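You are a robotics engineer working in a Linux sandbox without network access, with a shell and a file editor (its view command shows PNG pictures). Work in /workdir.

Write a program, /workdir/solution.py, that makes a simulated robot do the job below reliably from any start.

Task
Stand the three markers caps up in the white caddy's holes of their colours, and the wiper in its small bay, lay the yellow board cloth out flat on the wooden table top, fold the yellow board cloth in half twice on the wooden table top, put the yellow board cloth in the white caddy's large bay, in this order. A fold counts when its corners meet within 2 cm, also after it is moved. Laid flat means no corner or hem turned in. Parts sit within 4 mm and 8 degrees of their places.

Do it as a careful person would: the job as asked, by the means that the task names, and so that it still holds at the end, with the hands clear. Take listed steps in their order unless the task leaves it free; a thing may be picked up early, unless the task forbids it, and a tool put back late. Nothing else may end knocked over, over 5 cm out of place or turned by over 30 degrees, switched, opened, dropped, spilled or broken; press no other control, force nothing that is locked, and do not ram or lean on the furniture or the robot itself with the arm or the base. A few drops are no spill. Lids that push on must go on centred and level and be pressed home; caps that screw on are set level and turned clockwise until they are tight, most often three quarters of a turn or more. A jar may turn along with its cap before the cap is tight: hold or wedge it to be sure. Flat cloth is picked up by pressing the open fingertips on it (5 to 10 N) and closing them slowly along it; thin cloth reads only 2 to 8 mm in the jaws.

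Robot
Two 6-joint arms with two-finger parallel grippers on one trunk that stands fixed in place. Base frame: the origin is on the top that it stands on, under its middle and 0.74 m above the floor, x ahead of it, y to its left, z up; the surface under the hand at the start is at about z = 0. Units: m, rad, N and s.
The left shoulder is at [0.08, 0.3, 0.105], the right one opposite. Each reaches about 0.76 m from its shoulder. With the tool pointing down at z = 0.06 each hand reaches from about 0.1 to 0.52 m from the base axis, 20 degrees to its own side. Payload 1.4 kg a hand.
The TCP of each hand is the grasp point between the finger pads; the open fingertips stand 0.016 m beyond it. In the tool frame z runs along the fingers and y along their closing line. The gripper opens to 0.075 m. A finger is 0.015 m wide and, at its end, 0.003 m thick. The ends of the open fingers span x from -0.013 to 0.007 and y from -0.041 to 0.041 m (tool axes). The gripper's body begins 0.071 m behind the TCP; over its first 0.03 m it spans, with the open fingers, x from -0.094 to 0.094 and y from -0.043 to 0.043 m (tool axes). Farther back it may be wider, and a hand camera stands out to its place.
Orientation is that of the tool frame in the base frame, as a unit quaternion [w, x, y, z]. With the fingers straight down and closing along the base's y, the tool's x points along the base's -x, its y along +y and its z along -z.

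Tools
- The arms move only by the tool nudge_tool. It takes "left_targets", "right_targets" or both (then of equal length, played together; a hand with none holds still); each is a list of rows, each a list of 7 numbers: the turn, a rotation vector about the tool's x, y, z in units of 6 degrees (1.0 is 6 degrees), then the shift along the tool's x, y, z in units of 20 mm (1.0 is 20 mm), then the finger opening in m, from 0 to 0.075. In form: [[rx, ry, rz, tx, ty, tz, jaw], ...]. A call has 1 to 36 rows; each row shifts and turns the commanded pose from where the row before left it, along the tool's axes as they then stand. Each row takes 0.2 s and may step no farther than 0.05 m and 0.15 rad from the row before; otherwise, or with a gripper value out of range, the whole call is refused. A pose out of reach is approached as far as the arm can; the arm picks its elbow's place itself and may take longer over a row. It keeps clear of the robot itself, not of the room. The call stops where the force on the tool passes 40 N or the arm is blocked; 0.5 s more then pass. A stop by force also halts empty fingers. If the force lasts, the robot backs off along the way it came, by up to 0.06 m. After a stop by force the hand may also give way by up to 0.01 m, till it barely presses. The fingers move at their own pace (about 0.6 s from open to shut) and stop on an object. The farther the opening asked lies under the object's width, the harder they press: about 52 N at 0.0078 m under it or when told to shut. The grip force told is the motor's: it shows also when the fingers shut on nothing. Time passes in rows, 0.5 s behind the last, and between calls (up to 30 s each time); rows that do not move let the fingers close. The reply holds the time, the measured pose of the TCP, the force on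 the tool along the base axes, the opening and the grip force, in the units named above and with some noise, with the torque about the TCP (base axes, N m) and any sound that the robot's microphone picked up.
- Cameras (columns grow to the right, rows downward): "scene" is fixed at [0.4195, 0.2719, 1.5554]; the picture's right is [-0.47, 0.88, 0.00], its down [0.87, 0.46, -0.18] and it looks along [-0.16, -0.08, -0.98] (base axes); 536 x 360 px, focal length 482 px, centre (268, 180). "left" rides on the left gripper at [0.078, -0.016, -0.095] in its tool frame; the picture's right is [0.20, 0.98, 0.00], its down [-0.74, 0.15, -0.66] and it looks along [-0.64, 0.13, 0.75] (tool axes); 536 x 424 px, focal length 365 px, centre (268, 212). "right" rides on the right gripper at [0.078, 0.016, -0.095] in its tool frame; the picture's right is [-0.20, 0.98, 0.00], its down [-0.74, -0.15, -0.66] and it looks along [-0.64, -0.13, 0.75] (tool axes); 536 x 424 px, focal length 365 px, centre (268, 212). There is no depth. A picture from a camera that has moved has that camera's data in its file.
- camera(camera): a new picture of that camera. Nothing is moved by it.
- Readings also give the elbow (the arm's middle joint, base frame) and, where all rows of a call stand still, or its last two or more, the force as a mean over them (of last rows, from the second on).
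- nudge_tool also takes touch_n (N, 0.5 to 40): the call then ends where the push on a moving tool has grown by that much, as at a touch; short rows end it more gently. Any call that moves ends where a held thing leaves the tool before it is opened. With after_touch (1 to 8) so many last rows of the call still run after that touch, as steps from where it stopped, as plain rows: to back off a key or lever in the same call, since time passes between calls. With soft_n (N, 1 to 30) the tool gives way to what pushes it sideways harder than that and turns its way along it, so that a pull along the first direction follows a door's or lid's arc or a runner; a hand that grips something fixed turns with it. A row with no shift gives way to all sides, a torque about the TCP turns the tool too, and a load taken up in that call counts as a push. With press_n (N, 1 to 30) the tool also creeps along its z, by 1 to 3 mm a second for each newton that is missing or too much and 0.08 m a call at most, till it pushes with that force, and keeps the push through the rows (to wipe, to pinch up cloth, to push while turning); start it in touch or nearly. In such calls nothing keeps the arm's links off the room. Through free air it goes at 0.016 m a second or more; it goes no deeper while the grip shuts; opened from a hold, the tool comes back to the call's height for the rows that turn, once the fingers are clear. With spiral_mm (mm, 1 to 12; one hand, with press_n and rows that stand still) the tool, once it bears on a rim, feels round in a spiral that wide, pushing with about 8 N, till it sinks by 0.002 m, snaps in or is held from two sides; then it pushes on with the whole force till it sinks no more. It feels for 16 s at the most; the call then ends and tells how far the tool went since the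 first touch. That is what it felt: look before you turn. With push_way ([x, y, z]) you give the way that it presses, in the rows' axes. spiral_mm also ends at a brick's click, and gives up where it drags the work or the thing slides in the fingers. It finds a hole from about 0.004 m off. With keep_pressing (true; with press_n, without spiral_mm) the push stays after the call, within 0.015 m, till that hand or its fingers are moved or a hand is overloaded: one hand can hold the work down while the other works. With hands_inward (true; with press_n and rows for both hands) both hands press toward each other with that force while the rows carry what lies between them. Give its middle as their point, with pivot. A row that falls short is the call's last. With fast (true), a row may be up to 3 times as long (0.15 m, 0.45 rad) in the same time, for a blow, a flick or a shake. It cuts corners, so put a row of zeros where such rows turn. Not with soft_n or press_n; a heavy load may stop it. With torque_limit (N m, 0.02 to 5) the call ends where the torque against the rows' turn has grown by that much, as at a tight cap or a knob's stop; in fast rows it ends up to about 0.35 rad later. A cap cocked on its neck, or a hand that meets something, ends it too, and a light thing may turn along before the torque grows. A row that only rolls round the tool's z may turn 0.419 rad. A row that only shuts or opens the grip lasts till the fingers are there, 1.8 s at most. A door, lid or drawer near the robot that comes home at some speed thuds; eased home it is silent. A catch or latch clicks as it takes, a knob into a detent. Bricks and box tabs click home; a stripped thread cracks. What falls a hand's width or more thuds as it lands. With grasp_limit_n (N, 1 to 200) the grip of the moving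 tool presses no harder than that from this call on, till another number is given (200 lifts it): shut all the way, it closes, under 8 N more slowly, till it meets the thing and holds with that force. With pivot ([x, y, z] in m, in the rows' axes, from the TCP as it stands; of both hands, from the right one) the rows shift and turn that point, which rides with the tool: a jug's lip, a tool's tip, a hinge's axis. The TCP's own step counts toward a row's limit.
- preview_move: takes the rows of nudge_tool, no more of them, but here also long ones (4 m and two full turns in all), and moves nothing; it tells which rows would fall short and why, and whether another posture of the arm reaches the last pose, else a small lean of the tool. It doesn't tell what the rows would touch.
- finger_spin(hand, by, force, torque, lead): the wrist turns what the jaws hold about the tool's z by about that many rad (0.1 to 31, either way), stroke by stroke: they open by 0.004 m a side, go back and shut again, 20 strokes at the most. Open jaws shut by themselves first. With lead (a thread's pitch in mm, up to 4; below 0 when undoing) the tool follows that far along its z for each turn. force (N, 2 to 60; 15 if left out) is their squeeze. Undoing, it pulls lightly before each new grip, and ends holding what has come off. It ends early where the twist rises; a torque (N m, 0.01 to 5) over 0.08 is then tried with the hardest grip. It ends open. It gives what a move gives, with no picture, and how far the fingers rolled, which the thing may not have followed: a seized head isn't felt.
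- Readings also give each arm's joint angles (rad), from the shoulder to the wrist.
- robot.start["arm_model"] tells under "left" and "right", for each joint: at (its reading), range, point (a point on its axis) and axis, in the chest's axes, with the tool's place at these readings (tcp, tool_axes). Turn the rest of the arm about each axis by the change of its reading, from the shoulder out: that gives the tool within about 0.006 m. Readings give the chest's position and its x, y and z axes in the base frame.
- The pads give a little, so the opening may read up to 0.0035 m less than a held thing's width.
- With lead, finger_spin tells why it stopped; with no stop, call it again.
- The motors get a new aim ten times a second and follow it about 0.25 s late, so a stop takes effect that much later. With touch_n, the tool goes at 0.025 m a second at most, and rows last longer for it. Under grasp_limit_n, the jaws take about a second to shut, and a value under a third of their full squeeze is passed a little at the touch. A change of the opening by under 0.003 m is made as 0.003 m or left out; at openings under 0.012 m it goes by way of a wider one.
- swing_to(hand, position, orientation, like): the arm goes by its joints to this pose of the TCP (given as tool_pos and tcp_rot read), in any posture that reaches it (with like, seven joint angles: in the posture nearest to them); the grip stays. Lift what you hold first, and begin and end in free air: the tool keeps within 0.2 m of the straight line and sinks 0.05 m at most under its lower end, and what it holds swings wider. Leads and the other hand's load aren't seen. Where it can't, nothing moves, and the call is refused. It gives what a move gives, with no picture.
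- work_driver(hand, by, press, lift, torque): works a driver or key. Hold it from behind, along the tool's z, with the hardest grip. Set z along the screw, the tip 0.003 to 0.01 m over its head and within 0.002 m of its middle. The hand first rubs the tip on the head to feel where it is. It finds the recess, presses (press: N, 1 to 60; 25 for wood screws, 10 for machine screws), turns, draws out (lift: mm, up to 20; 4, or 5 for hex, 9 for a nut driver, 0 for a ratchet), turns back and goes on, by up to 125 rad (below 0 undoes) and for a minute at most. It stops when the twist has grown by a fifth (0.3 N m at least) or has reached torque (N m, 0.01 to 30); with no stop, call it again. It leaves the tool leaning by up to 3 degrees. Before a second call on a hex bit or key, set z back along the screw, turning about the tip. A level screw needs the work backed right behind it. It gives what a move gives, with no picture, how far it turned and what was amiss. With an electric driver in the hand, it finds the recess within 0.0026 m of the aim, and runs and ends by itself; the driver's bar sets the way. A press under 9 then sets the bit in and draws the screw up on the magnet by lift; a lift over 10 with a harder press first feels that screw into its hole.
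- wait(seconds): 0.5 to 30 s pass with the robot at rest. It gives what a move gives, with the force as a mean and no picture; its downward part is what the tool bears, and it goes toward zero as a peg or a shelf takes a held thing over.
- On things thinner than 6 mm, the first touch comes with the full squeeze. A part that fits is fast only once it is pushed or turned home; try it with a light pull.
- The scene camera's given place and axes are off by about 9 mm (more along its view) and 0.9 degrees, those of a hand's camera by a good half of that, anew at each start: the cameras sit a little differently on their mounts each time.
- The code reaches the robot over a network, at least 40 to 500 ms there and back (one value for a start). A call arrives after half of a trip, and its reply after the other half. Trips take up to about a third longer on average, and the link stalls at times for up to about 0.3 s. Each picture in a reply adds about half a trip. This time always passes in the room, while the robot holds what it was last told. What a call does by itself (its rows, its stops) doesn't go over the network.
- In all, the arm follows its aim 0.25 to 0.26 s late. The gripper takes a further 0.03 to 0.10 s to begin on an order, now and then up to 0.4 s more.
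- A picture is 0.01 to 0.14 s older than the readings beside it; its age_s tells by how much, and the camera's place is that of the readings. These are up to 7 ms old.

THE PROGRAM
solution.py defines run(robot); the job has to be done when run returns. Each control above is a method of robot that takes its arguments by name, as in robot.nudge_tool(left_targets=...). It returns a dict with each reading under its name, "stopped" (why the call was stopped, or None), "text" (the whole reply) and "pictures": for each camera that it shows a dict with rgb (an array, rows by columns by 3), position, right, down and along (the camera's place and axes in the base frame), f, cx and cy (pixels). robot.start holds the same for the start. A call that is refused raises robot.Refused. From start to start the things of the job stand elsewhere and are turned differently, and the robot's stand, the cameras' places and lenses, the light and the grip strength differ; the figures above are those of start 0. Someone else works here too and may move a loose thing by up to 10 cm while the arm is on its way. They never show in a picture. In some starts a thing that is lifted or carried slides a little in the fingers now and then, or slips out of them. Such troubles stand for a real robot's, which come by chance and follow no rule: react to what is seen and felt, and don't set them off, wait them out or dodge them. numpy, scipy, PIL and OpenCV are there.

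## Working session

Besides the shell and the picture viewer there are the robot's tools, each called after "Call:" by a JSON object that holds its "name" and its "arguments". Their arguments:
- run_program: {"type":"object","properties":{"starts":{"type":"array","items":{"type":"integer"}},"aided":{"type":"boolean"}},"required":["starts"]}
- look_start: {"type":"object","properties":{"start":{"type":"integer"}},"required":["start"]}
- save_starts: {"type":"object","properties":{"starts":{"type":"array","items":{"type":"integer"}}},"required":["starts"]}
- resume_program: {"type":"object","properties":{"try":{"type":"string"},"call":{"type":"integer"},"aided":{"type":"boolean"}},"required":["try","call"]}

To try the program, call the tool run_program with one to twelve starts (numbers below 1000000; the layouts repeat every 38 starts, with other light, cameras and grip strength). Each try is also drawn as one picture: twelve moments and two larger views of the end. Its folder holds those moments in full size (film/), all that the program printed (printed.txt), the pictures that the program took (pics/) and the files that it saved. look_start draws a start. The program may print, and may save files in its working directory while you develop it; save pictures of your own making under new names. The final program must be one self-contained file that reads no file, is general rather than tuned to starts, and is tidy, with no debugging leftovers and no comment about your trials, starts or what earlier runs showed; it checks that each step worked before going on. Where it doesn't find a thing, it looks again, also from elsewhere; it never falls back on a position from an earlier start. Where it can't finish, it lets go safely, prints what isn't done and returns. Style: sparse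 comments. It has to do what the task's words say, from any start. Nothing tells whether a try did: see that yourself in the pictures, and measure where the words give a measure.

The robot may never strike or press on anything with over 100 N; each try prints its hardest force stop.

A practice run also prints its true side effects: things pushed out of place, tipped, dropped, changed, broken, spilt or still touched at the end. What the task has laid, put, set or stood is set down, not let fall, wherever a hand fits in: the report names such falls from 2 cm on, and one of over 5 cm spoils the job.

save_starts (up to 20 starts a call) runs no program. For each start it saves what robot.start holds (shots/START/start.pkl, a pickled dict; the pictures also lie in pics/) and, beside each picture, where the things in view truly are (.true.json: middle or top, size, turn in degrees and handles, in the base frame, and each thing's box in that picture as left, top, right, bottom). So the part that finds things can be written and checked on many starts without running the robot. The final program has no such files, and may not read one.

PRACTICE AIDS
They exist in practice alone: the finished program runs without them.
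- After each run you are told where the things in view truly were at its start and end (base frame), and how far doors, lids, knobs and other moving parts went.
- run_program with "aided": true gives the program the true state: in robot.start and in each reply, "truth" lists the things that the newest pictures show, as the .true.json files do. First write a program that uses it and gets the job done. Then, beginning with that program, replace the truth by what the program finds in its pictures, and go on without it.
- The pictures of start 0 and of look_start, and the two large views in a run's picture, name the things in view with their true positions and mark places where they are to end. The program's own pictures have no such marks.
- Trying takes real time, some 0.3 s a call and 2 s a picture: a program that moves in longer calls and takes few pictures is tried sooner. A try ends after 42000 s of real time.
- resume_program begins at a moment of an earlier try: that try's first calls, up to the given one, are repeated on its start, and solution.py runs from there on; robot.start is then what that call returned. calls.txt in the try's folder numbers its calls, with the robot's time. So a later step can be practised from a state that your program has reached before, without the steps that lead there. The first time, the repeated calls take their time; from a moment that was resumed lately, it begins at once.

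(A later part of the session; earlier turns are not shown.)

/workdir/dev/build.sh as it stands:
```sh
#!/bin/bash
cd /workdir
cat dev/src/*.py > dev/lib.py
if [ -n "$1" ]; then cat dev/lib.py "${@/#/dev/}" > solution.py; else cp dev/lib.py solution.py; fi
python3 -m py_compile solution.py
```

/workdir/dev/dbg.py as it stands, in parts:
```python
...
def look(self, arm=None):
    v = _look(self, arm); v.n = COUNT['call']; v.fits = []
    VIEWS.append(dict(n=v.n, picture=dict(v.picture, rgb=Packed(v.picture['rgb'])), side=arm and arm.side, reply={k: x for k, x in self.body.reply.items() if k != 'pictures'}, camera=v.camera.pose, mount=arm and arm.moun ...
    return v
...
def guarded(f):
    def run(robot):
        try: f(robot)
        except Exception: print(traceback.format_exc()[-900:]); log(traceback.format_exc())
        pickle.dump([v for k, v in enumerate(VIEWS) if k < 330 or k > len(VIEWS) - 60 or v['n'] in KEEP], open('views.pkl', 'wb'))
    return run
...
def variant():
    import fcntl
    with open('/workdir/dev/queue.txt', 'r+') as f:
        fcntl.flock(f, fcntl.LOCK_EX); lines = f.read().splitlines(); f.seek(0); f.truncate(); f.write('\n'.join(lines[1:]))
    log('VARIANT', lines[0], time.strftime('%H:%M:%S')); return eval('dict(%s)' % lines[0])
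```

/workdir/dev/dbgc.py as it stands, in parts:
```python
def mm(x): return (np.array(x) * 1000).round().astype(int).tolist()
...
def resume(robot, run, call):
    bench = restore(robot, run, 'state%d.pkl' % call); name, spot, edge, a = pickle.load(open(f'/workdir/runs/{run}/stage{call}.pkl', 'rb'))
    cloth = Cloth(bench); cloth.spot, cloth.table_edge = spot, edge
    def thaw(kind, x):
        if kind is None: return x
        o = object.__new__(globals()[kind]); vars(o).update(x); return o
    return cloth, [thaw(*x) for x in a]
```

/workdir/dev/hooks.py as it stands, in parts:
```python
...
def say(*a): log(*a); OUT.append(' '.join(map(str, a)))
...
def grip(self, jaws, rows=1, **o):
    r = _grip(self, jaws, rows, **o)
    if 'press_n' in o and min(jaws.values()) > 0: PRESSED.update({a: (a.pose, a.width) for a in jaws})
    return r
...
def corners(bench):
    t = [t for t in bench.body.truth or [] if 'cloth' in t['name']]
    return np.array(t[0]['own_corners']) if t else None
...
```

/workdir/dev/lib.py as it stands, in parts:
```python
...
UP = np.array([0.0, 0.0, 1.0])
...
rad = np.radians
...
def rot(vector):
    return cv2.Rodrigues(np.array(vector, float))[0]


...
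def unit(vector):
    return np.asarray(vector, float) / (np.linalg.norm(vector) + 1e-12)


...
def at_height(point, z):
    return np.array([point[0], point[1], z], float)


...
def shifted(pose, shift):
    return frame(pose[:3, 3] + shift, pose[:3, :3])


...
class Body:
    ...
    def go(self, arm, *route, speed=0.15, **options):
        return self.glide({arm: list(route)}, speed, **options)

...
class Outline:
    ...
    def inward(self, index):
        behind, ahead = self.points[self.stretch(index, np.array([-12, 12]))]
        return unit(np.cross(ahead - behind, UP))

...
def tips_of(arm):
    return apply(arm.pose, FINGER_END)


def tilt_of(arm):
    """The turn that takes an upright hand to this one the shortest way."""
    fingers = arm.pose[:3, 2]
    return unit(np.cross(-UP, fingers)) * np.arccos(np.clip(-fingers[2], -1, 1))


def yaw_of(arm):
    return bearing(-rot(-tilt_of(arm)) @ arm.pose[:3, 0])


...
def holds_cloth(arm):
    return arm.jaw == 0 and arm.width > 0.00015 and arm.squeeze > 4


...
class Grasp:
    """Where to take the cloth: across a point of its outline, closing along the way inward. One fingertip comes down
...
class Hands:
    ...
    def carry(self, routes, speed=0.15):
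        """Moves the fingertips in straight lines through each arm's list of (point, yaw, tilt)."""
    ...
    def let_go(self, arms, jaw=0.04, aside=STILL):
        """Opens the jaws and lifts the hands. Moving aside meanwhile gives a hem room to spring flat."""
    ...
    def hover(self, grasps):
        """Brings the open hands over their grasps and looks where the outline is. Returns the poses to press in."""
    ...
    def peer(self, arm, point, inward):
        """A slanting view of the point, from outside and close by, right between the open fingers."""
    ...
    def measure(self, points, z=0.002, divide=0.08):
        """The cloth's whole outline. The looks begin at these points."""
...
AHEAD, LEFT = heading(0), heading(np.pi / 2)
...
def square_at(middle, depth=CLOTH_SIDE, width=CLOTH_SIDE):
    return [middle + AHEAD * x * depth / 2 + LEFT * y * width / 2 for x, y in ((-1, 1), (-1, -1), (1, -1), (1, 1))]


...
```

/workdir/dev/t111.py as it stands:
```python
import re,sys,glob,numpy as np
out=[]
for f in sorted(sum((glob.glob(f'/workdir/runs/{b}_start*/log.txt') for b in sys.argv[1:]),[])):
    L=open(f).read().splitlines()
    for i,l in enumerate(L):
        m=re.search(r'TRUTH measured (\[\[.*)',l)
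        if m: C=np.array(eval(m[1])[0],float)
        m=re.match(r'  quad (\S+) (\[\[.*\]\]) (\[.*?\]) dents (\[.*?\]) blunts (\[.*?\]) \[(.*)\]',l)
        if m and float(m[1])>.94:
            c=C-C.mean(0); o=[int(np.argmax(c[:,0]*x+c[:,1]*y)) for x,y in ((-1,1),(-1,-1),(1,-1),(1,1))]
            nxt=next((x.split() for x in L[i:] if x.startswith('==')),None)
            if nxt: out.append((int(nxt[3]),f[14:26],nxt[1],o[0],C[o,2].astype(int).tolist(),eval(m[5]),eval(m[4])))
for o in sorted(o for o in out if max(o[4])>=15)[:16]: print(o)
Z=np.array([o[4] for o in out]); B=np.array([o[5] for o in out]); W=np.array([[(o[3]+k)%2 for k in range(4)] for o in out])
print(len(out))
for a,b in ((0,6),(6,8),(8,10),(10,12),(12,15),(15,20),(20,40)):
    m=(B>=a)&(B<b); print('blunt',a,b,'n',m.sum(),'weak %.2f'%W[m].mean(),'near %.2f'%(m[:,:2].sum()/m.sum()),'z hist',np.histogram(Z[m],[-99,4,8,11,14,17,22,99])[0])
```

```bash
cd /workdir; cat > dev/exp_u1.py <<'E'
PEEK = False
def shot(hands, arm, tag):
    v = hands.bench.look(arm); KEEP.add(v.n); C = corners(hands.bench)
    say(tag, 'pic', v.n, 'tips', mm(tips_of(arm)), 'w%.1f' % (arm.width * 1000), C is not None and mm(C[K[0]]))
K = [0]
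def uncurl(self, arm, point, inward, V):
    grasp = Grasp(point, inward, V['depth'] / 1000, V['gap'] / 1000, 0.0)
    pose = self.hover({arm: grasp})[arm]; say('edge', mm(grasp.point), 'yaw', int(np.degrees(yaw_of(arm))), 'tilt', np.degrees(tilt_of(arm)).round())
    for _ in range(2): self.body.go(arm, shifted(pose, V['zp'] / 1000 * UP), speed=0.06)
    self.body.grip({arm: 0.0}); shot(self, arm, 'pinched')
    if holds_cloth(arm):
        start, yaw, tilt = at_height(tips_of(arm), 0), yaw_of(arm), tilt_of(arm)
        for path in V['paths']:
            self.carry({arm: [(start + inward * s / 1000 + z / 1000 * UP, yaw, tilt) for s, z in path]}, 0.1); shot(self, arm, 'at %s' % (path[-1],))
    self.let_go([arm], 0.03); shot(self, arm, 'released')
def experiment(robot):
    V = dict(run='093_start170', call=365, k=1, depth=13, gap=17, zp=6, reps=1, paths=(((25, 35), (60, 28), (70, 8)), ((50, 33), (15, 30), (-6, 16)))); V.update(variant())
    cloth, args = resume(robot, V['run'], V['call']); quad = args[-1]; hands = cloth.hands
    for k in [V['k']] * V['reps']:
        arm = cloth.left if k in (0, 3) else cloth.right; inward = unit(quad.inward[k] + quad.inward[k - 1])
        v = hands.peer(arm, quad.corners[k], rot(rad(60) * UP) @ inward); KEEP.add(v.n); C = corners(cloth.bench); K[0] = int(np.argmin(np.linalg.norm(C - quad.corners[k], axis=1))); say('before pic', v.n, mm(C[K[0]]), mm(quad.corners[k]), mm(quad.blunts))
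        uncurl(hands, arm, quad.corners[k], inward, V)
        v = hands.peer(arm, quad.corners[k], rot(rad(60) * UP) @ inward); KEEP.add(v.n); say('after pic', v.n, mm(corners(cloth.bench)[K[0]]))
        quad = hands.measure(square_at(cloth.spot - 0.03 * AHEAD, 0.23, 0.26)).quad(AHEAD); say('quad', mm(quad.lengths), mm(quad.dents), mm(quad.blunts), mm(corners(cloth.bench)))
def outer(robot):
    try: experiment(robot)
    finally: print(*OUT, sep='\n')
run = guarded(outer)
E
echo "run='093_start170',call=365,k=1" > dev/queue.txt; dev/build.sh dbg.py dbgc.py hooks.py exp_u1.py; ls runs/093_start170 | head -30 | tr '\n' ' '; sed -n 364,366p runs/093_start170/calls.txt | cut -c1-150
```

```text
calls.txt film film.png log.txt pics printed.txt solution.py stage1015.pkl stage1055.pkl stage106.pkl stage1068.pkl stage1118.pkl stage1123.pkl stage118.pkl stage148.pkl stage166.pkl stage174.pkl stage188.pkl stage196.pkl stage212.pkl stage219.pkl stage234.pkl stage252.pkl stage27.pkl stage287.pkl stage322.pkl stage34.pkl stage341.pkl stage348.pkl stage365.pkl 364 570.7 s nudge_tool
365 570.9 s camera
366 573.3 s nudge_tool
```

Call:
{"name": "resume_program", "arguments": {"try": "093_start170", "call": 365, "aided": true}}

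```text
start 170: the program ran to its end; ended at 605 s after 29 calls; force stops 0; side effects: none; picture: runs/095_start170/film.png
truly, at the start (base frame, m): red board marker middle [0.377, 0.376, 0.01], turned 96.0 degrees; green board marker middle [0.315, 0.269, 0.01], turned 54.0 degrees; blue board marker middle [0.4, 0.427, 0.01], turned 100.0 degrees; orange board wiper middle [0.424, 0.5, 0.015], turned -178.0 degrees; yellow board cloth middle [0.189, 0.436, 0.018], its own corners [[0.189, 0.353, 0.001], [0.083, 0.466, 0.002], [0.147, 0.486, 0.019], [0.291, 0.414, 0.001]], 29% lying open; wooden table top top [0.151, 0.035, 0.0], turned 90.0 degrees; white caddy's large bay top [0.36, 0.665, 0.005], turned 90.0 degrees; blue t-shirt middle [0.267, -0.162, 0.025], its own corners (two of the hem, then the upper outer ends) [[0.353, -0.161, 0.002], [0.269, -0.129, 0.014], [0.29, -0.261, 0.001], [0.283, -0.088, 0.001]], the middle of its top edge [0.201, -0.249, 0.003], 19% lying open; folded blue t-shirt middle [0.315, -0.532, 0.031], turned 91.0 degrees; folded blue t-shirt middle [0.307, -0.537, 0.01], turned 89.0 degrees; white caddy middle [0.303, 0.665, 0.025], turned 90.0 degrees
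truly, at the end (base frame, m): red board marker middle [0.173, 0.605, 0.072], turned 4.0 degrees; green board marker middle [0.173, 0.666, 0.072], turned 4.0 degrees; blue board marker middle [0.172, 0.727, 0.072], turned 3.0 degrees; orange board wiper middle [0.231, 0.666, 0.02], turned -90.0 degrees; yellow board cloth middle [0.34, 0.118, 0.001], its own corners [[0.49, -0.029, 0.001], [0.195, -0.028, 0.005], [0.19, 0.264, 0.001], [0.483, 0.266, 0.001]], 99% lying open; wooden table top top [0.151, 0.035, 0.0], turned 90.0 degrees; white caddy's large bay top [0.36, 0.665, 0.005], turned 90.0 degrees; blue t-shirt middle [0.267, -0.162, 0.025], its own corners (two of the hem, then the upper outer ends) [[0.353, -0.161, 0.002], [0.269, -0.129, 0.014], [0.29, -0.261, 0.001], [0.283, -0.088, 0.001]], the middle of its top edge [0.201, -0.249, 0.003], 19% lying open; folded blue t-shirt middle [0.315, -0.532, 0.031], turned 91.0 degrees; folded blue t-shirt middle [0.307, -0.537, 0.01], turned 89.0 degrees
before pic 368 [209, -11, 19] [212, -18, 0] [3, 20, 2, 4]
edge [213, -18, 0] yaw 137 tilt [-0. -0.  0.]
pinched pic 374 tips [212, -20, 3] w1.5 [206, -15, 17]
at (70, 8) pic 376 tips [258, 28, 10] w1.5 [253, 34, 24]
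at (-6, 16) pic 378 tips [211, -22, 13] w1.5 [207, -17, 26]
released pic 381 tips [211, -24, 61] w29.6 [195, -28, 5]
after pic 383 [195, -28, 5]
quad [292, 288, 293, 296] [2, 3, 6, 2] [2, 7, 2, 3] [[490, -29, 1], [195, -28, 5], [190, 264, 1], [483, 266, 1]]
```

```bash
cd /workdir; ls runs/095_start170/pics | tr '\n' ' '; python3 - <<'E'
from PIL import Image; import glob
fs=sorted(glob.glob('/workdir/runs/095_start170/pics/*right.png'))[:7]
ims=[Image.open(f).convert('RGB') for f in fs]; W=Image.new('RGB',(4*402,2*318))
for k,im in enumerate(ims): W.paste(im.resize((402,318)),((k%4)*402,(k//4)*318))
W.save('/workdir/view/u1.png'); print(fs)
E
cat >> dev/t111.py <<'E'
print('down')
for o in sorted(o for o in out if any(b>=12 and z<4 for z,b in zip(o[4],o[5])))[:14]: print(o)
print('mid')
for o in sorted(o for o in out if any(b>=12 and 7<z<13 for z,b in zip(o[4],o[5])))[:8]: print(o)
E
python3 dev/t111.py 092 093 094 | sed -n '/down/,$p'
```

```text
411_left.json 411_left.png 414_right.json 414_right.png 416_right.json 416_right.png 420_right.json 420_right.png 422_right.json 422_right.png 424_right.json 424_right.png 427_right.json 427_right.png 429_right.json 429_right.png 431_left.json 431_left.png 432_right.json 432_right.png 434_left.json 434_left.png 435_right.json 435_right.png 437_left.json 437_left.png 441_left.json 441_left.png ['/workdir/runs/095_start170/pics/414_right.png', '/workdir/runs/095_start170/pics/416_right.png', '/workdir/runs/095_start170/pics/420_right.png', '/workdir/runs/095_start170/pics/422_right.png', '/workdir/runs/095_start170/pics/424_right.png', '/workdir/runs/095_start170/pics/427_right.png', '/workdir/runs/095_start170/pics/429_right.png']
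down
(222, '093_start174', 'smooth', 3, [1, 1, 1, 1], [12, 9, 4, 0], [7, 5, 6, 9])
(234, '093_start170', 'smooth', 3, [1, 1, 10, 1], [17, 1, 5, 5], [5, 4, 6, 13])
(287, '092_start159', 'spread', 2, [1, 1, 1, 0], [3, 5, 0, 12], [3, 3, 7, 5])
(308, '092_start159', 'spread', 2, [1, 1, 1, -3], [2, 3, 1, 18], [2, 2, 14, 3])
(355, '093_start175', 'spread', 2, [1, 5, 1, 1], [3, 4, 5, 14], [3, 3, 11, 4])
(389, '092_start155', 'spread', 1, [3, 1, 0, 1], [5, 1, 20, 7], [6, 4, 12, 8])
(399, '092_start162', 'spread', 3, [1, 1, 1, 1], [9, 2, 14, 2], [7, 4, 5, 28])
(399, '094_start157', 'spread', 3, [2, 1, 3, 6], [4, 8, 13, 4], [3, 12, 15, 5])
(421, '092_start158', 'spread', 2, [1, 23, 1, 1], [2, 7, 3, 12], [16, 6, 12, 2])
(422, '092_start162', 'spread', 3, [1, 1, 1, 1], [10, 3, 14, 2], [10, 4, 5, 29])
(446, '092_start158', 'spread', 3, [21, 1, -1, 7], [12, 5, 12, 3], [14, 4, 11, 7])
(452, '094_start172', 'quick', 2, [3, 1, 1, 1], [6, 15, 3, 4], [6, 4, 3, 3])
(455, '092_start164', 'spread', 2, [10, 1, 3, 1], [3, 14, 1, 1], [9, 4, 3, 4])
(456, '092_start161', 'spread', 0, [1, 1, 3, 0], [2, 14, 3, 3], [22, 3, 6, 3])
mid
(317, '092_start164', 'spread', 1, [9, 3, 2, 1], [20, 1, 5, 2], [11, 4, 6, 11])
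(339, '094_start156', 'spread', 2, [1, 10, 1, 1], [3, 12, 2, 2], [5, 6, 4, 3])
(357, '093_start172', 'smooth', 1, [8, 9, 2, 1], [13, 4, 9, 1], [6, 2, 3, 4])
(375, '093_start172', 'spread', 1, [9, 10, 2, 1], [12, 3, 10, 2], [6, 3, 4, 4])
(396, '093_start167', 'spread', 1, [12, 1, 1, 7], [14, 1, 6, 5], [4, 2, 4, 5])
(420, '093_start167', 'smooth', 2, [3, 12, 1, 1], [1, 15, 1, 7], [8, 4, 4, 6])
(439, '093_start167', 'spread', 2, [2, 9, 1, 1], [3, 12, 2, 8], [5, 6, 5, 4])
(469, '093_start167', 'smooth', 1, [8, 14, 1, 5], [12, 8, 10, 5], [10, 5, 4, 4])
```

View /workdir/view/u1.png

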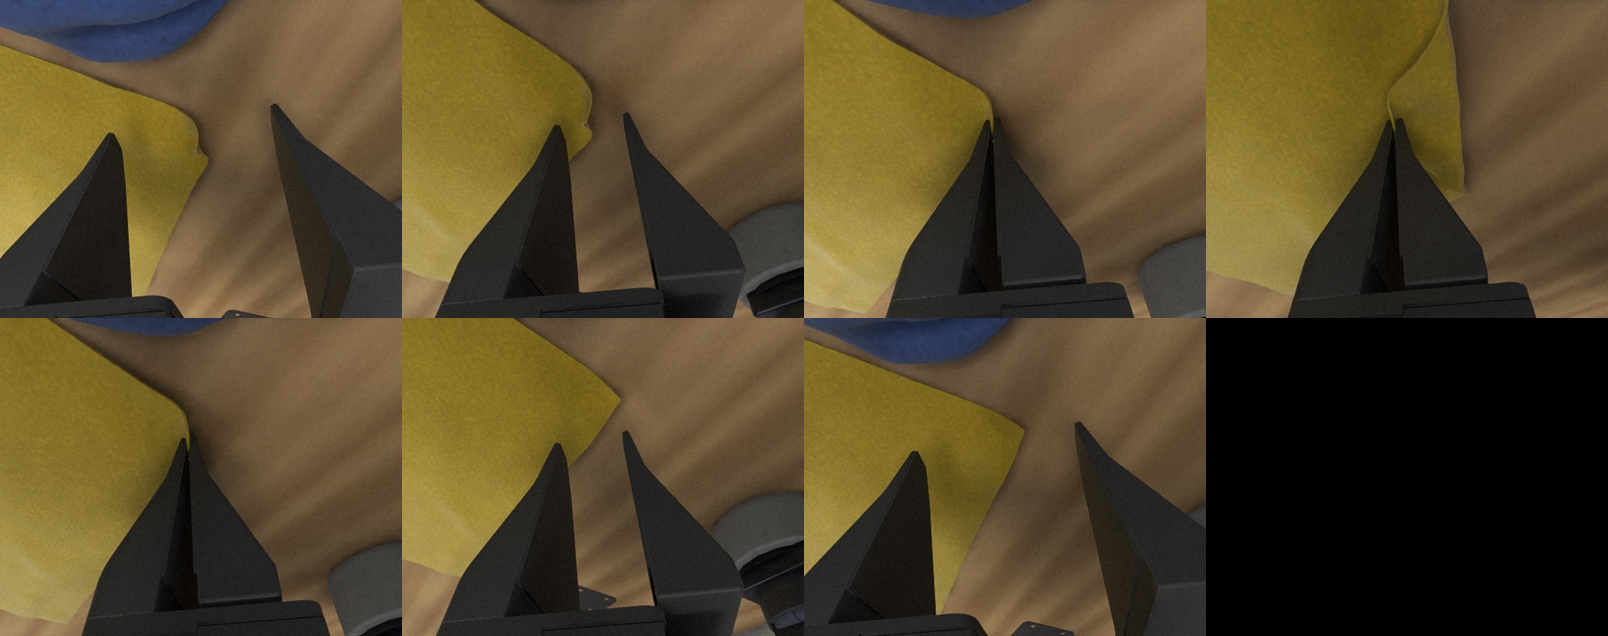

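```bash
cd /workdir; cat dev/build.sh; wc -l dev/src/*; cat dev/src/i_hands.py
```

```text
#!/bin/bash
cd /workdir
cat dev/src/*.py > dev/lib.py
if [ -n "$1" ]; then cat dev/lib.py "${@/#/dev/}" > solution.py; else cp dev/lib.py solution.py; fi
python3 -m py_compile solution.py
   232 dev/src/a_base.py
   172 dev/src/b_motion.py
   231 dev/src/c_vision.py
   233 dev/src/d_things.py
    67 dev/src/e_calibration.py
   106 dev/src/f_bench.py
   259 dev/src/g_parts.py
   145 dev/src/h_outline.py
   439 dev/src/i_hands.py
   290 dev/src/j_cloth.py
    19 dev/src/k_main.py
  2193 total


FINGER_END = np.array([0.003, 0, TIP])
UPRIGHT = STILL = np.zeros(3)
WRIST_TURN = rad(102)
SHOVEL_DEPTH, HEM_INSET, HEM_LEAN = 0.024, 0.024, rad(17)
BACKED = frame([0, 0, -0.03], np.eye(3))


def tips_of(arm):
    return apply(arm.pose, FINGER_END)


def tilt_of(arm):
    """The turn that takes an upright hand to this one the shortest way."""
    fingers = arm.pose[:3, 2]
    return unit(np.cross(-UP, fingers)) * np.arccos(np.clip(-fingers[2], -1, 1))


def yaw_of(arm):
    return bearing(-rot(-tilt_of(arm)) @ arm.pose[:3, 0])


def toward(way, angle):
    """The tilt that swings the fingertips this way."""
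    return np.cross(way, UP) * angle


def with_tips_at(point, axes):
    return frame(point - axes @ FINGER_END, axes)


def blade(point, way, jaw):
    """The pose that has the lower fingertip at the point, lying nearly flat and pointing this way."""
    axes = rot(toward(way, rad(68))) @ pointing(UP, bearing(way) + np.pi / 2)[:3, :3]
    return with_tips_at(point + axes[:, 1] * np.sign(axes[2, 1]) * jaw / 2, axes)


def downward(poses):
    """The way down in the axes of hands that are posed alike."""
    return unit(sum(-pose[2, :3] for pose in poses)).tolist()


def holds_cloth(arm):
    return arm.jaw == 0 and arm.width > 0.00015 and arm.squeeze > 4


def hanging_tip(view, line):
    """Where the lowest point of the hanging cloth is seen, as far off as this upright line, and how wide the cloth looks
    just above it; or None. Cloth seen at a glancing angle is as pale as wood, so only what is above the horizon counts."""
    camera = view.camera
    way, rays = at_height(line - camera.position, 0), camera.rays(np.dstack(np.indices(view.clear.shape)[::-1]))
    points = camera.position + rays * (way @ way / np.maximum(rays @ way, 1e-6))[..., None]
    aside = (points - line) @ np.cross(UP, unit(way))
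    zone = (view.clear > 0.5) & (np.abs(aside) < 0.13) & (points[..., 2] > camera.position[2] - 0.004)
    labels, count = ndimage.label(zone & (view.likeness("yellowish") > 0.5))
    cloth = (labels > 0) & (np.bincount(labels[view.likeness("yellow") > 0.5], minlength=count + 1)[labels] >= 30)
    if not cloth.any():
        return None
    points, aside = points[cloth], aside[cloth]
    lowest = points[:, 2].argmin()
    band = (np.abs(points[:, 2] - points[lowest, 2] - 0.018) < 0.002) & (np.abs(aside - aside[lowest]) < 0.04)
    return points[lowest], np.ptp(aside[band]) if band.any() else 0.0


def edge_on(sights):
    """The yaw along which a flap looks narrowest, from ways that it was seen along and its widths."""
    yaws = rad(np.arange(0, 180, 5))
    shapes = np.abs(np.sin(yaws[:, None] - [bearing(way) for _, way, _ in sights])) + 0.15
    return yaws[np.argmax(shapes @ [width for *_, width in sights] / np.linalg.norm(shapes, axis=1))]


class Grasp:
    """Where to take the cloth: across a point of its outline, closing along the way inward. One fingertip comes down
    on the table, a gap before the outline, the other one so deep on the cloth. With no yaw given it may close askew."""

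    def __init__(self, point, inward, depth=0.016, gap=0.009, tilt=rad(2.8), yaw=None, lean=0.0, corner=None):
        self.point, self.inward, self.yaw, self.lean, self.corner = point, inward, yaw, lean, corner
        self.depth, self.gap, self.tilt = depth, gap, tilt

    @property
    def jaw(self):
        return self.depth + self.gap

    def point_in(self, outline):
        return outline.edge(self.point, self.inward)

    def poses(self, arm):
        out, is_free = unit(self.point - arm.base), self.yaw is None
        wanted = bearing(out) if is_free else self.yaw
        options = (product((0, 15, -15, 30, -30, 45, -45), (0, 5, -5, 10, -10, 15, 20, 25, -15, -20), (0, 180)) if is_free
                   else product((0, 10, -10, 20, -20), range(0, 25, 4), [0]))
        for turn, lean, flip in rad(sorted(options, key=lambda option: np.abs(option) @ [1.5, 1.2, 0.1])):
            inward = rot(turn * UP) @ self.inward
            yaw = wanted + wrap(bearing(inward) + np.pi / 2 - wanted, np.pi) + flip
            axes = rot(toward(inward, self.tilt)) @ pointing(UP, yaw, self.lean + lean)[:3, :3]
            yield with_tips_at(self.point - inward * self.gap + axes[:, 1] * np.sign(axes[:, 1] @ inward) * self.jaw / 2, axes)


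class HemGrasp(Grasp):
    """A grasp on a hem, so near its corner that no flap is left to turn in."""

    def __init__(self, corner, along, inward):
        super().__init__(corner + HEM_INSET * along, inward, gap=0.007, tilt=rad(3.5), yaw=bearing(along), lean=HEM_LEAN, corner=corner)

    def point_in(self, outline):
        along = heading(self.yaw)
        end = outline.tip(-along - self.inward)
        if end is not None and end.is_square and distance(end.apex, self.corner) < 0.02:
            self.corner = end.apex
        hem = outline.edge(self.corner + (HEM_INSET + 0.012) * along, self.inward)
        return None if hem is None else hem - 0.012 * along


def first_in_reach(arm, poses, margin):
    """The first of these grasps that the hand can hover over, press down in and lift."""
    for pose in poses:
        joints = arm.solve(pose @ BACKED, margin=margin)
        if joints is not None and all(arm.solve(shifted(pose, z * UP), joints, margin) is not None for z in (-0.003, 0.014)):
            return pose
    raise Setback(f"the {arm.side} hand cannot reach the cloth")


class Hands:
    """Looks at, pinches and carries cloth."""

    def __init__(self, bench):
        self.bench, self.body = bench, bench.body
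        self.left, self.right = bench.left, bench.right

    def postures(self, arm, rows):
        """Joint readings for rows of fingertip position, yaw and tilt, leaning outward by as little more as it takes."""
        route, lean = [arm.joints], 0.0
        for row in rows:
            out, axes = unit(at_height(row, 0) - arm.base), rot(row[4:]) @ pointing(UP, row[3])[:3, :3]
            for lean in np.arange(max(lean - rad(7.5), 0), rad(116), rad(2.5)):
                joints = arm.solve(with_tips_at(row[:3], rot(toward(out, lean)) @ axes), route[-1], 0.06)
                if joints is not None and joints @ ELBOW > 0.42:
                    break
            else:
                raise Setback(f"the {arm.side} hand cannot reach {np.round(row[:3], 2)}")
            route.append(joints)
        return route

    def carry(self, routes, speed=0.15):
        """Moves the fingertips in straight lines through each arm's list of (point, yaw, tilt)."""
        stops = {arm: np.array([np.hstack(stop) for stop in [(tips_of(arm), yaw_of(arm), tilt_of(arm))] + route])
                 for arm, route in routes.items()}
        counts = np.max([np.linalg.norm(np.diff(rows[:, :3], axis=0), axis=1) for rows in stops.values()], 0) // 0.03 + 1
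        joints = {}
        for arm, rows in stops.items():
            out = np.array([bearing(row[:3] - arm.base) for row in rows])
            rows[:, 3] = out + wrap(rows[:, 3] - out)
            rows[1:, 3] = np.clip(rows[:, 3], out - WRIST_TURN, out + WRIST_TURN)[1:]
            joints[arm] = self.postures(arm, np.concatenate([np.linspace(a, b, int(count) + 1)[1:]
                                                             for a, b, count in zip(rows, rows[1:], counts)]))
        holding, done = [arm for arm in routes if holds_cloth(arm)], 0
        for _ in range(3):
            stopped = self.body.follow({arm: route[min(done + 1, len(route) - 1):] for arm, route in joints.items()}, speed)
            if not all(map(holds_cloth, holding)):
                raise Setback("the cloth slipped out")
            if not stopped:
                return
            done = int(np.argmin(sum(np.linalg.norm(np.subtract(route, arm.joints), axis=1) for arm, route in joints.items())))
        raise Setback(stopped)

    def shift(self, arms, step):
        self.carry({arm: [(tips_of(arm) + step, yaw_of(arm), tilt_of(arm))] for arm in arms})

    def let_go(self, arms, jaw=0.04, aside=STILL):
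        """Opens the jaws and lifts the hands. Moving aside meanwhile gives a hem room to spring flat."""
        self.body.grip({arm: 0.013 if aside.any() else jaw for arm in arms})
        for arm in arms:
            arm.jaw = jaw
        if aside.any():
            self.shift(arms, aside)
        self.shift(arms, 0.05 * UP + aside)

    def touch(self, places, z):
        """Lays the shut fingertips on each arm's point. They come in an arc, going the given way, to push over what stands up."""
        for arm in places:
            arm.jaw = 0.004
        for arc in ([(0.03, 0.04)], [(0.024, 0.026), (0.012, 0.012), (0, 0), (0, -0.001)]):
            self.carry({arm: [(at_height(point - way * back, z + height), yaw_of(arm), tilt_of(arm)) for back, height in arc]
                        for arm, (point, way) in places.items()}, 0.1)

    def pat(self, places, z):
        self.touch(places, z - 0.004)
        self.shift(places, 0.035 * UP)

    def stroke(self, routes):
        """Slides the fingertips through each arm's steps, pressing lightly, and lifts them."""
        counts = np.max([np.linalg.norm(route, axis=1) for route in routes.values()], 0) // 0.011 + 1
        paths = {arm: np.cumsum([STILL] * 3 + [step / count for step, count in zip(route, counts) for _ in range(int(count))], 0)
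                 for arm, route in routes.items()}
        self.body.play({arm: [shifted(arm.read_pose, step) for step in path] for arm, path in paths.items()},
                       press_n=2, push_way=downward(arm.pose for arm in routes))
        self.lift(routes)

    def pin(self, arm, point):
        """Holds the cloth down under the open fingertips."""
        arm.jaw = 0.05
        self.body.travel({arm: arm.within_reach(pointing(point + 0.06 * UP, bearing(point - arm.base)), margin=0.1)})
        self.carry({arm: [(at_height(point, 0.003), yaw_of(arm), tilt_of(arm))]}, 0.08)
        self.body.grip({arm: arm.jaw}, 4, press_n=2, push_way=downward([arm.pose]))

    def lift(self, arms):
        self.body.play({arm: [shifted(arm.read_pose, height * UP) for height in (0.015, 0.03, 0.05)] for arm in arms})

    def sight(self, arm, corner, way, out, z):
        """Where a corner that points this way and outward truly is, as far as the hand's camera shows it."""
        outline = Outline([self.look(arm)], z)
        hem, tip = outline.edge(corner - 0.024 * out, -way, 0.045), outline.tip(way + out)
        if hem is not None:
            corner = corner + way * ((hem - corner) @ way)
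        if tip is not None and distance(tip.tip, corner) < 0.025:
            corner = corner + out * ((tip.tip - corner) @ out + 0.002)
        return corner

    def scoop(self, grasps, tries=3):
        """Takes the cloth; a hand that has closed on nothing tries again, a little deeper."""
        missed = grasps
        for _ in range(tries):
            poses = self.hover(missed)
            self.pinch(missed, poses)
            missed = {arm: grasp for arm, grasp in grasps.items() if not holds_cloth(arm)}
            if not missed:
                return
            for grasp in missed.values():
                grasp.depth += 0.002
        raise Setback("the fingers closed on nothing")

    def pluck(self, arm, point):
        """Pinches up the top layer of the cloth at this point."""
        for turn, half in ((90, 0.018), (90, 0.022), (110, 0.022), (70, 0.026)):
            grasp = Grasp(point, heading(bearing(point - arm.base) + rad(turn)), half, half, 0.0)
            pose, arm.jaw = first_in_reach(arm, grasp.poses(arm), 0.04), grasp.jaw
            self.body.travel({arm: pose @ BACKED})
            self.pinch({arm: grasp}, {arm: pose})
            if holds_cloth(arm):
                return
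        raise Setback("the fingers closed on nothing")

    def hover(self, grasps):
        """Brings the open hands over their grasps and looks where the outline is. Returns the poses to press in."""
        for arm, grasp in grasps.items():
            arm.jaw = grasp.jaw
        self.body.travel({arm: first_in_reach(arm, grasp.poses(arm), 0.04) @ BACKED for arm, grasp in grasps.items()})
        poses = {}
        for arm, grasp in grasps.items():
            grasp.point = grasp.point_in(Outline([self.look(arm)]))
            if grasp.point is None:
                raise Setback("the cloth has moved")
            axes = arm.pose[:3, :3]
            poses[arm] = first_in_reach(arm, sorted(grasp.poses(arm), key=lambda pose: distance(pose[:3, :3], axes)), 0.0)
        return poses

    def pinch(self, grasps, poses):
        """Presses the open fingertips down, closes them and lifts them a little."""
        body = self.body
        body.glide({arm: [shifted(pose, 0.01 * UP), shifted(pose, -0.003 * UP)] for arm, pose in poses.items()}, 0.07)
        press = dict(press_n=6, push_way=downward(poses.values()))
        body.grip({arm: arm.jaw for arm in poses}, 2, **press)
        for arm, grasp in grasps.items():
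            grasp.point = at_height(tips_of(arm), 0) + grasp.inward * ((grasp.point - tips_of(arm)) @ grasp.inward)
        for rows in (1, 2, 2, 2):
            if not body.grip({arm: 0.0 for arm in poses}, rows, **press):
                break
        # Pressing leaves the aim far under the table top; a call of its own brings it back.
        lift = ((0.012, 0), (0.024, 0.002), (0.034, 0.007))
        body.play({arm: [shifted(arm.read_pose, height * UP + slack * grasp.inward) for height, slack in lift]
                   for arm, grasp in grasps.items()})

    def shovel(self, arm, quad, plies, inset, onward, pinning=None):
        """Takes folded cloth by its left side without dragging a layer: one finger slides in under the near fold, at the
        corner, and swings round along that side. Then a pinning hand leaves, and this one turns upright, going so far
        onward. Returns its grasp."""
        body, across, inward, arm.jaw = self.body, quad.inward[0], quad.inward[3], 0.024 + 0.006 * plies
        body.travel({arm: arm.within_reach(pointing(quad.on_side(3, -0.03) + 0.05 * UP, bearing(inward) + np.pi / 2))})
        outline = Outline([self.look(arm)], 0.002 + 0.001 * plies)
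        side, fold = outline.edge(quad.on_side(3, -0.03), inward), outline.edge(quad.on_side(0, 0.025), across)
        if side is None or fold is None:
            raise Setback("the cloth has moved")
        corner = fold + inward * ((side - fold) @ inward)
        held = side + quad.along[3] * (inset - (side - quad.corners[3]) @ quad.along[3])
        for way in (rot(slant * UP) @ inward for slant in rad([45, 38, 31, 24])):
            start, under = (blade(corner + 0.0075 * np.cross(way, UP) + way * reach, way, arm.jaw) for reach in (-0.013, 0.035))
            if all(arm.solve(pose, margin=0.05) is not None for pose in (start, shifted(start, 0.03 * UP), under)):
                break
        for slant in rad([0, 4, 8, 12, 16]):
            end = blade(held + SHOVEL_DEPTH * inward, rot(slant * UP) @ inward, arm.jaw)
            if arm.solve(end) is not None:
                break
        try:
            body.go(arm, shifted(start, 0.03 * UP))
            body.go(arm, shifted(start, 0.002 * UP), speed=0.05)
            press = dict(press_n=2, push_way=downward([start]))
            body.grip({arm: arm.jaw}, 2, **press)
            body.go(arm, under, end, speed=0.026, **press)
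            body.play({arm: [shifted(arm.read_pose, -0.0012 * k * UP) for k in range(1, 5)]}, [0.75, 0.5, 0.25, 0])
            body.grip({arm: 0.0})
            if not holds_cloth(arm) or arm.width < 0.001 + 0.0004 * plies:
                body.grip({arm: 0.02})
                body.go(arm, shifted(arm.pose, -0.045 * inward), speed=0.08)
                raise Setback("the finger did not get under the cloth")
            miss = tips_of(arm) - held
            return Grasp(held + quad.along[3] * (miss @ quad.along[3]), inward, miss @ inward, corner=quad.corners[3])
        finally:
            if pinning:
                self.lift([pinning])
                self.shift([pinning], 0.09 * inward + 0.03 * UP)
            self.carry({arm: [(at_height(tips_of(arm) + share * onward * inward, z), yaw_of(arm), tilt)
                              for share, z, tilt in ((0.2, 0.035, 0.7 * tilt_of(arm)), (1, 0.042, UPRIGHT))]}, 0.13)

    def catch(self, arm, top):
        """Takes the lowest corner of the cloth that hangs from this point, with the jaws along its faces."""
        tip, out, sights, jammed = top - 0.35 * UP, bearing(top - arm.base), {}, np.inf
        arm.jaw = JAW_OPEN
        for count, turn in enumerate(rad([-25, 10, 45, 10] * 4)):
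            self.body.travel({arm: arm.within_reach(pointing(tip - 0.125 * heading(out + turn) + 0.025 * UP, out + turn, rad(75)))})
            view = self.look(arm)
            eye, seen, miss = view.camera.position, hanging_tip(view, tip), np.inf
            if seen is None or seen[0][2] < eye[2]:
                tip = tip + 0.07 * UP if seen is None else seen[0] - 0.04 * UP
            else:
                sights[turn] = (eye, unit(seen[0] - eye), seen[1])
                tip, miss = crossing([sight[:2] for sight in sights.values()]) if len(sights) > 1 else (seen[0], np.inf)
            tip = np.clip(tip, top - [0.08, 0.08, 0.42], top + [0.08, 0.08, -0.2])
            if len(sights) == 3 and miss < 0.006 + 0.0006 * count:
                jammed, sights = self.close_on(arm, tip, edge_on(sights.values()), jammed), {}
                if holds_cloth(arm):
                    return
        raise Setback("the hanging corner was not caught")

    def close_on(self, arm, tip, best, jammed):
        """Shuts the jaws on the hanging tip, along a yaw near the best one, which it returns. The hand comes from below,
        so that it pushes nothing aside, and lets go unless it holds the tip flat."""
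        options = product(bearing(tip - arm.base) + rad(np.arange(-55, 61, 5)), rad([116, 110, 104, 98, 90]))
        for yaw, lean in sorted(options, key=lambda way: abs(wrap(way[0] - best, np.pi)) - 2 * way[1] + (abs(way[0] - jammed) < 0.6)):
            axes = pointing(UP, yaw, lean)[:3, :3]
            grasp = frame(tip - axes @ [0.003, 0, 0], axes)
            back = shifted(grasp, -0.1 * heading(yaw) - 0.015 * UP)
            postures = (arm.solve(pose, margin=0.06) for pose in (grasp, back))
            if apply(back, HAND_POINTS)[:, 2].min() > 0.065 and all(
                    joints is not None and self.body.gap(self.left.joints, joints) > ARM_GAP for joints in postures):
                self.body.travel({arm: back})
                self.body.go(arm, grasp, speed=0.08)
                self.body.play({arm: [arm.read_pose] * 4}, [0.75, 0.5, 0.25, 0])
                if not holds_cloth(arm) or arm.width > 0.0045:
                    self.body.grip({arm: JAW_OPEN})
                    self.body.go(arm, back)
                return yaw
        raise Setback("the hanging corner is out of reach")

    def look(self, arm=None):
        view = self.bench.look(arm)
        for other in (self.left, self.right):
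            if other is not arm:
                view.hide(other.skeleton(other.joints), 0.055)
        return view

    def viewpoint(self, arm, point):
        """Joint readings that have the point in the upper half of the picture, clear of the fingers."""
        out, near = bearing(point - arm.base), 0.215 - distance(point[:2], arm.base[:2])
        yaw = out - np.sign(arm.base[1]) * rad(75) * (near > 0)
        for lean in rad(np.arange(0, 60, 3)):
            pose = pointing(0.125 * UP, yaw, lean)
            eye = pose @ arm.mount
            ray = eye[:3, :3] @ [0, -0.28, 1]
            pose = shifted(pose, at_height(point - eye[:3, 3] + ray * eye[2, 3] / ray[2], 0) + max(near, 0) * heading(out))
            joints = arm.solve(self.body.over_posts(pose), margin=0.04)
            if joints is not None:
                return joints
        raise Setback(f"the {arm.side} hand cannot look at {np.round(point, 2)}")

    def peer(self, arm, point, inward):
        """A slanting view of the point, from outside and close by, right between the open fingers."""
        ray, out, wanted = unit(FINGER_END - arm.mount[:3, 3]), unit(at_height(point, 0) - arm.base), unit(inward - 1.7 * UP)
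        options = [(rot(toward(out, lean)) @ pointing(UP, bearing(inward) + turn, pitch)[:3, :3], lean)
                   for turn, lean, pitch in rad(list(product(range(-72, 73, 8), range(0, 49, 8), range(-24, 25, 6))))]
        for axes, _ in sorted(options, key=lambda option: distance(option[0] @ ray, wanted) + 0.15 * option[1])[:250]:
            way, lowest = axes @ ray, ((HAND_POINTS - FINGER_END) @ axes[2]).min()
            joints = arm.solve(with_tips_at(point + way * (0.043 - point[2] - lowest) / way[2], axes), margin=0.06)
            if joints is not None:
                arm.jaw = JAW_OPEN
                self.body.travel({arm: joints})
                return self.look(arm)
        raise Setback(f"the {arm.side} hand cannot look at {np.round(point, 2)}")

    def look_at(self, points):
        """A view of each arm's point."""
        postures = {arm: self.viewpoint(arm, point) for arm, point in points.items()}
        if len(points) > 1 and self.body.gap(postures[self.left], postures[self.right]) < ARM_GAP:
            return [view for arm in points for view in self.look_at({arm: points[arm]})]
        for arm in points:
            arm.jaw = JAW_OPEN
        self.body.travel(postures)
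        return [self.look(arm) for arm in points]

    def look_around(self, points, divide=0.08):
        """Views of all the points, each by the arm on its side of the divide."""
        queues = {self.left: [p for p in points if p[1] > divide], self.right: [p for p in points if p[1] <= divide]}
        views = []
        while any(queues.values()):
            views += self.look_at({arm: queue.pop(0) for arm, queue in queues.items() if queue})
        return views

    def measure(self, points, z=0.002, divide=0.08):
        """The cloth's whole outline. The looks begin at these points."""
        views, visited = self.look_around(points, divide), list(points)
        if not views or Outline(views).share < 0.07:
            self.look()
            self.bench.views = self.bench.views[:1]
            visited.append(self.bench.search("cloth", cloth_middle, ["yellow"]))
            views += self.look_around(visited[-1:], divide)
        for _ in range(5):
            outline = Outline(views, z)
            blind = outline.points[outline.ranges > 0.4]
            novelty = np.linalg.norm(blind[:, None] - visited, axis=2).min(1)
            if len(blind) < 12 or novelty.max() < 0.05:
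                break
            visited.append(blind[np.argsort(novelty)[len(blind) * 3 // 4]])
            views += self.look_around(visited[-1:], divide)
        outline = Outline(views, z)
        if outline.share < 0.07:
            raise Setback("the cloth has moved")
        return outline

    def find_tip(self, arm, way, near):
        """The corner of the cloth that reaches farthest this way."""
        views = []
        for _ in range(5):
            views += self.look_at({arm: near})
            outline = Outline(views)
            corner = outline.tip(way)
            if corner is not None and distance(corner.tip, near) < 0.05:
                return corner
            near = outline.points[np.argmax(outline.points @ way)] if outline.found else near - 0.08 * way
        raise Setback("no corner was found")
```

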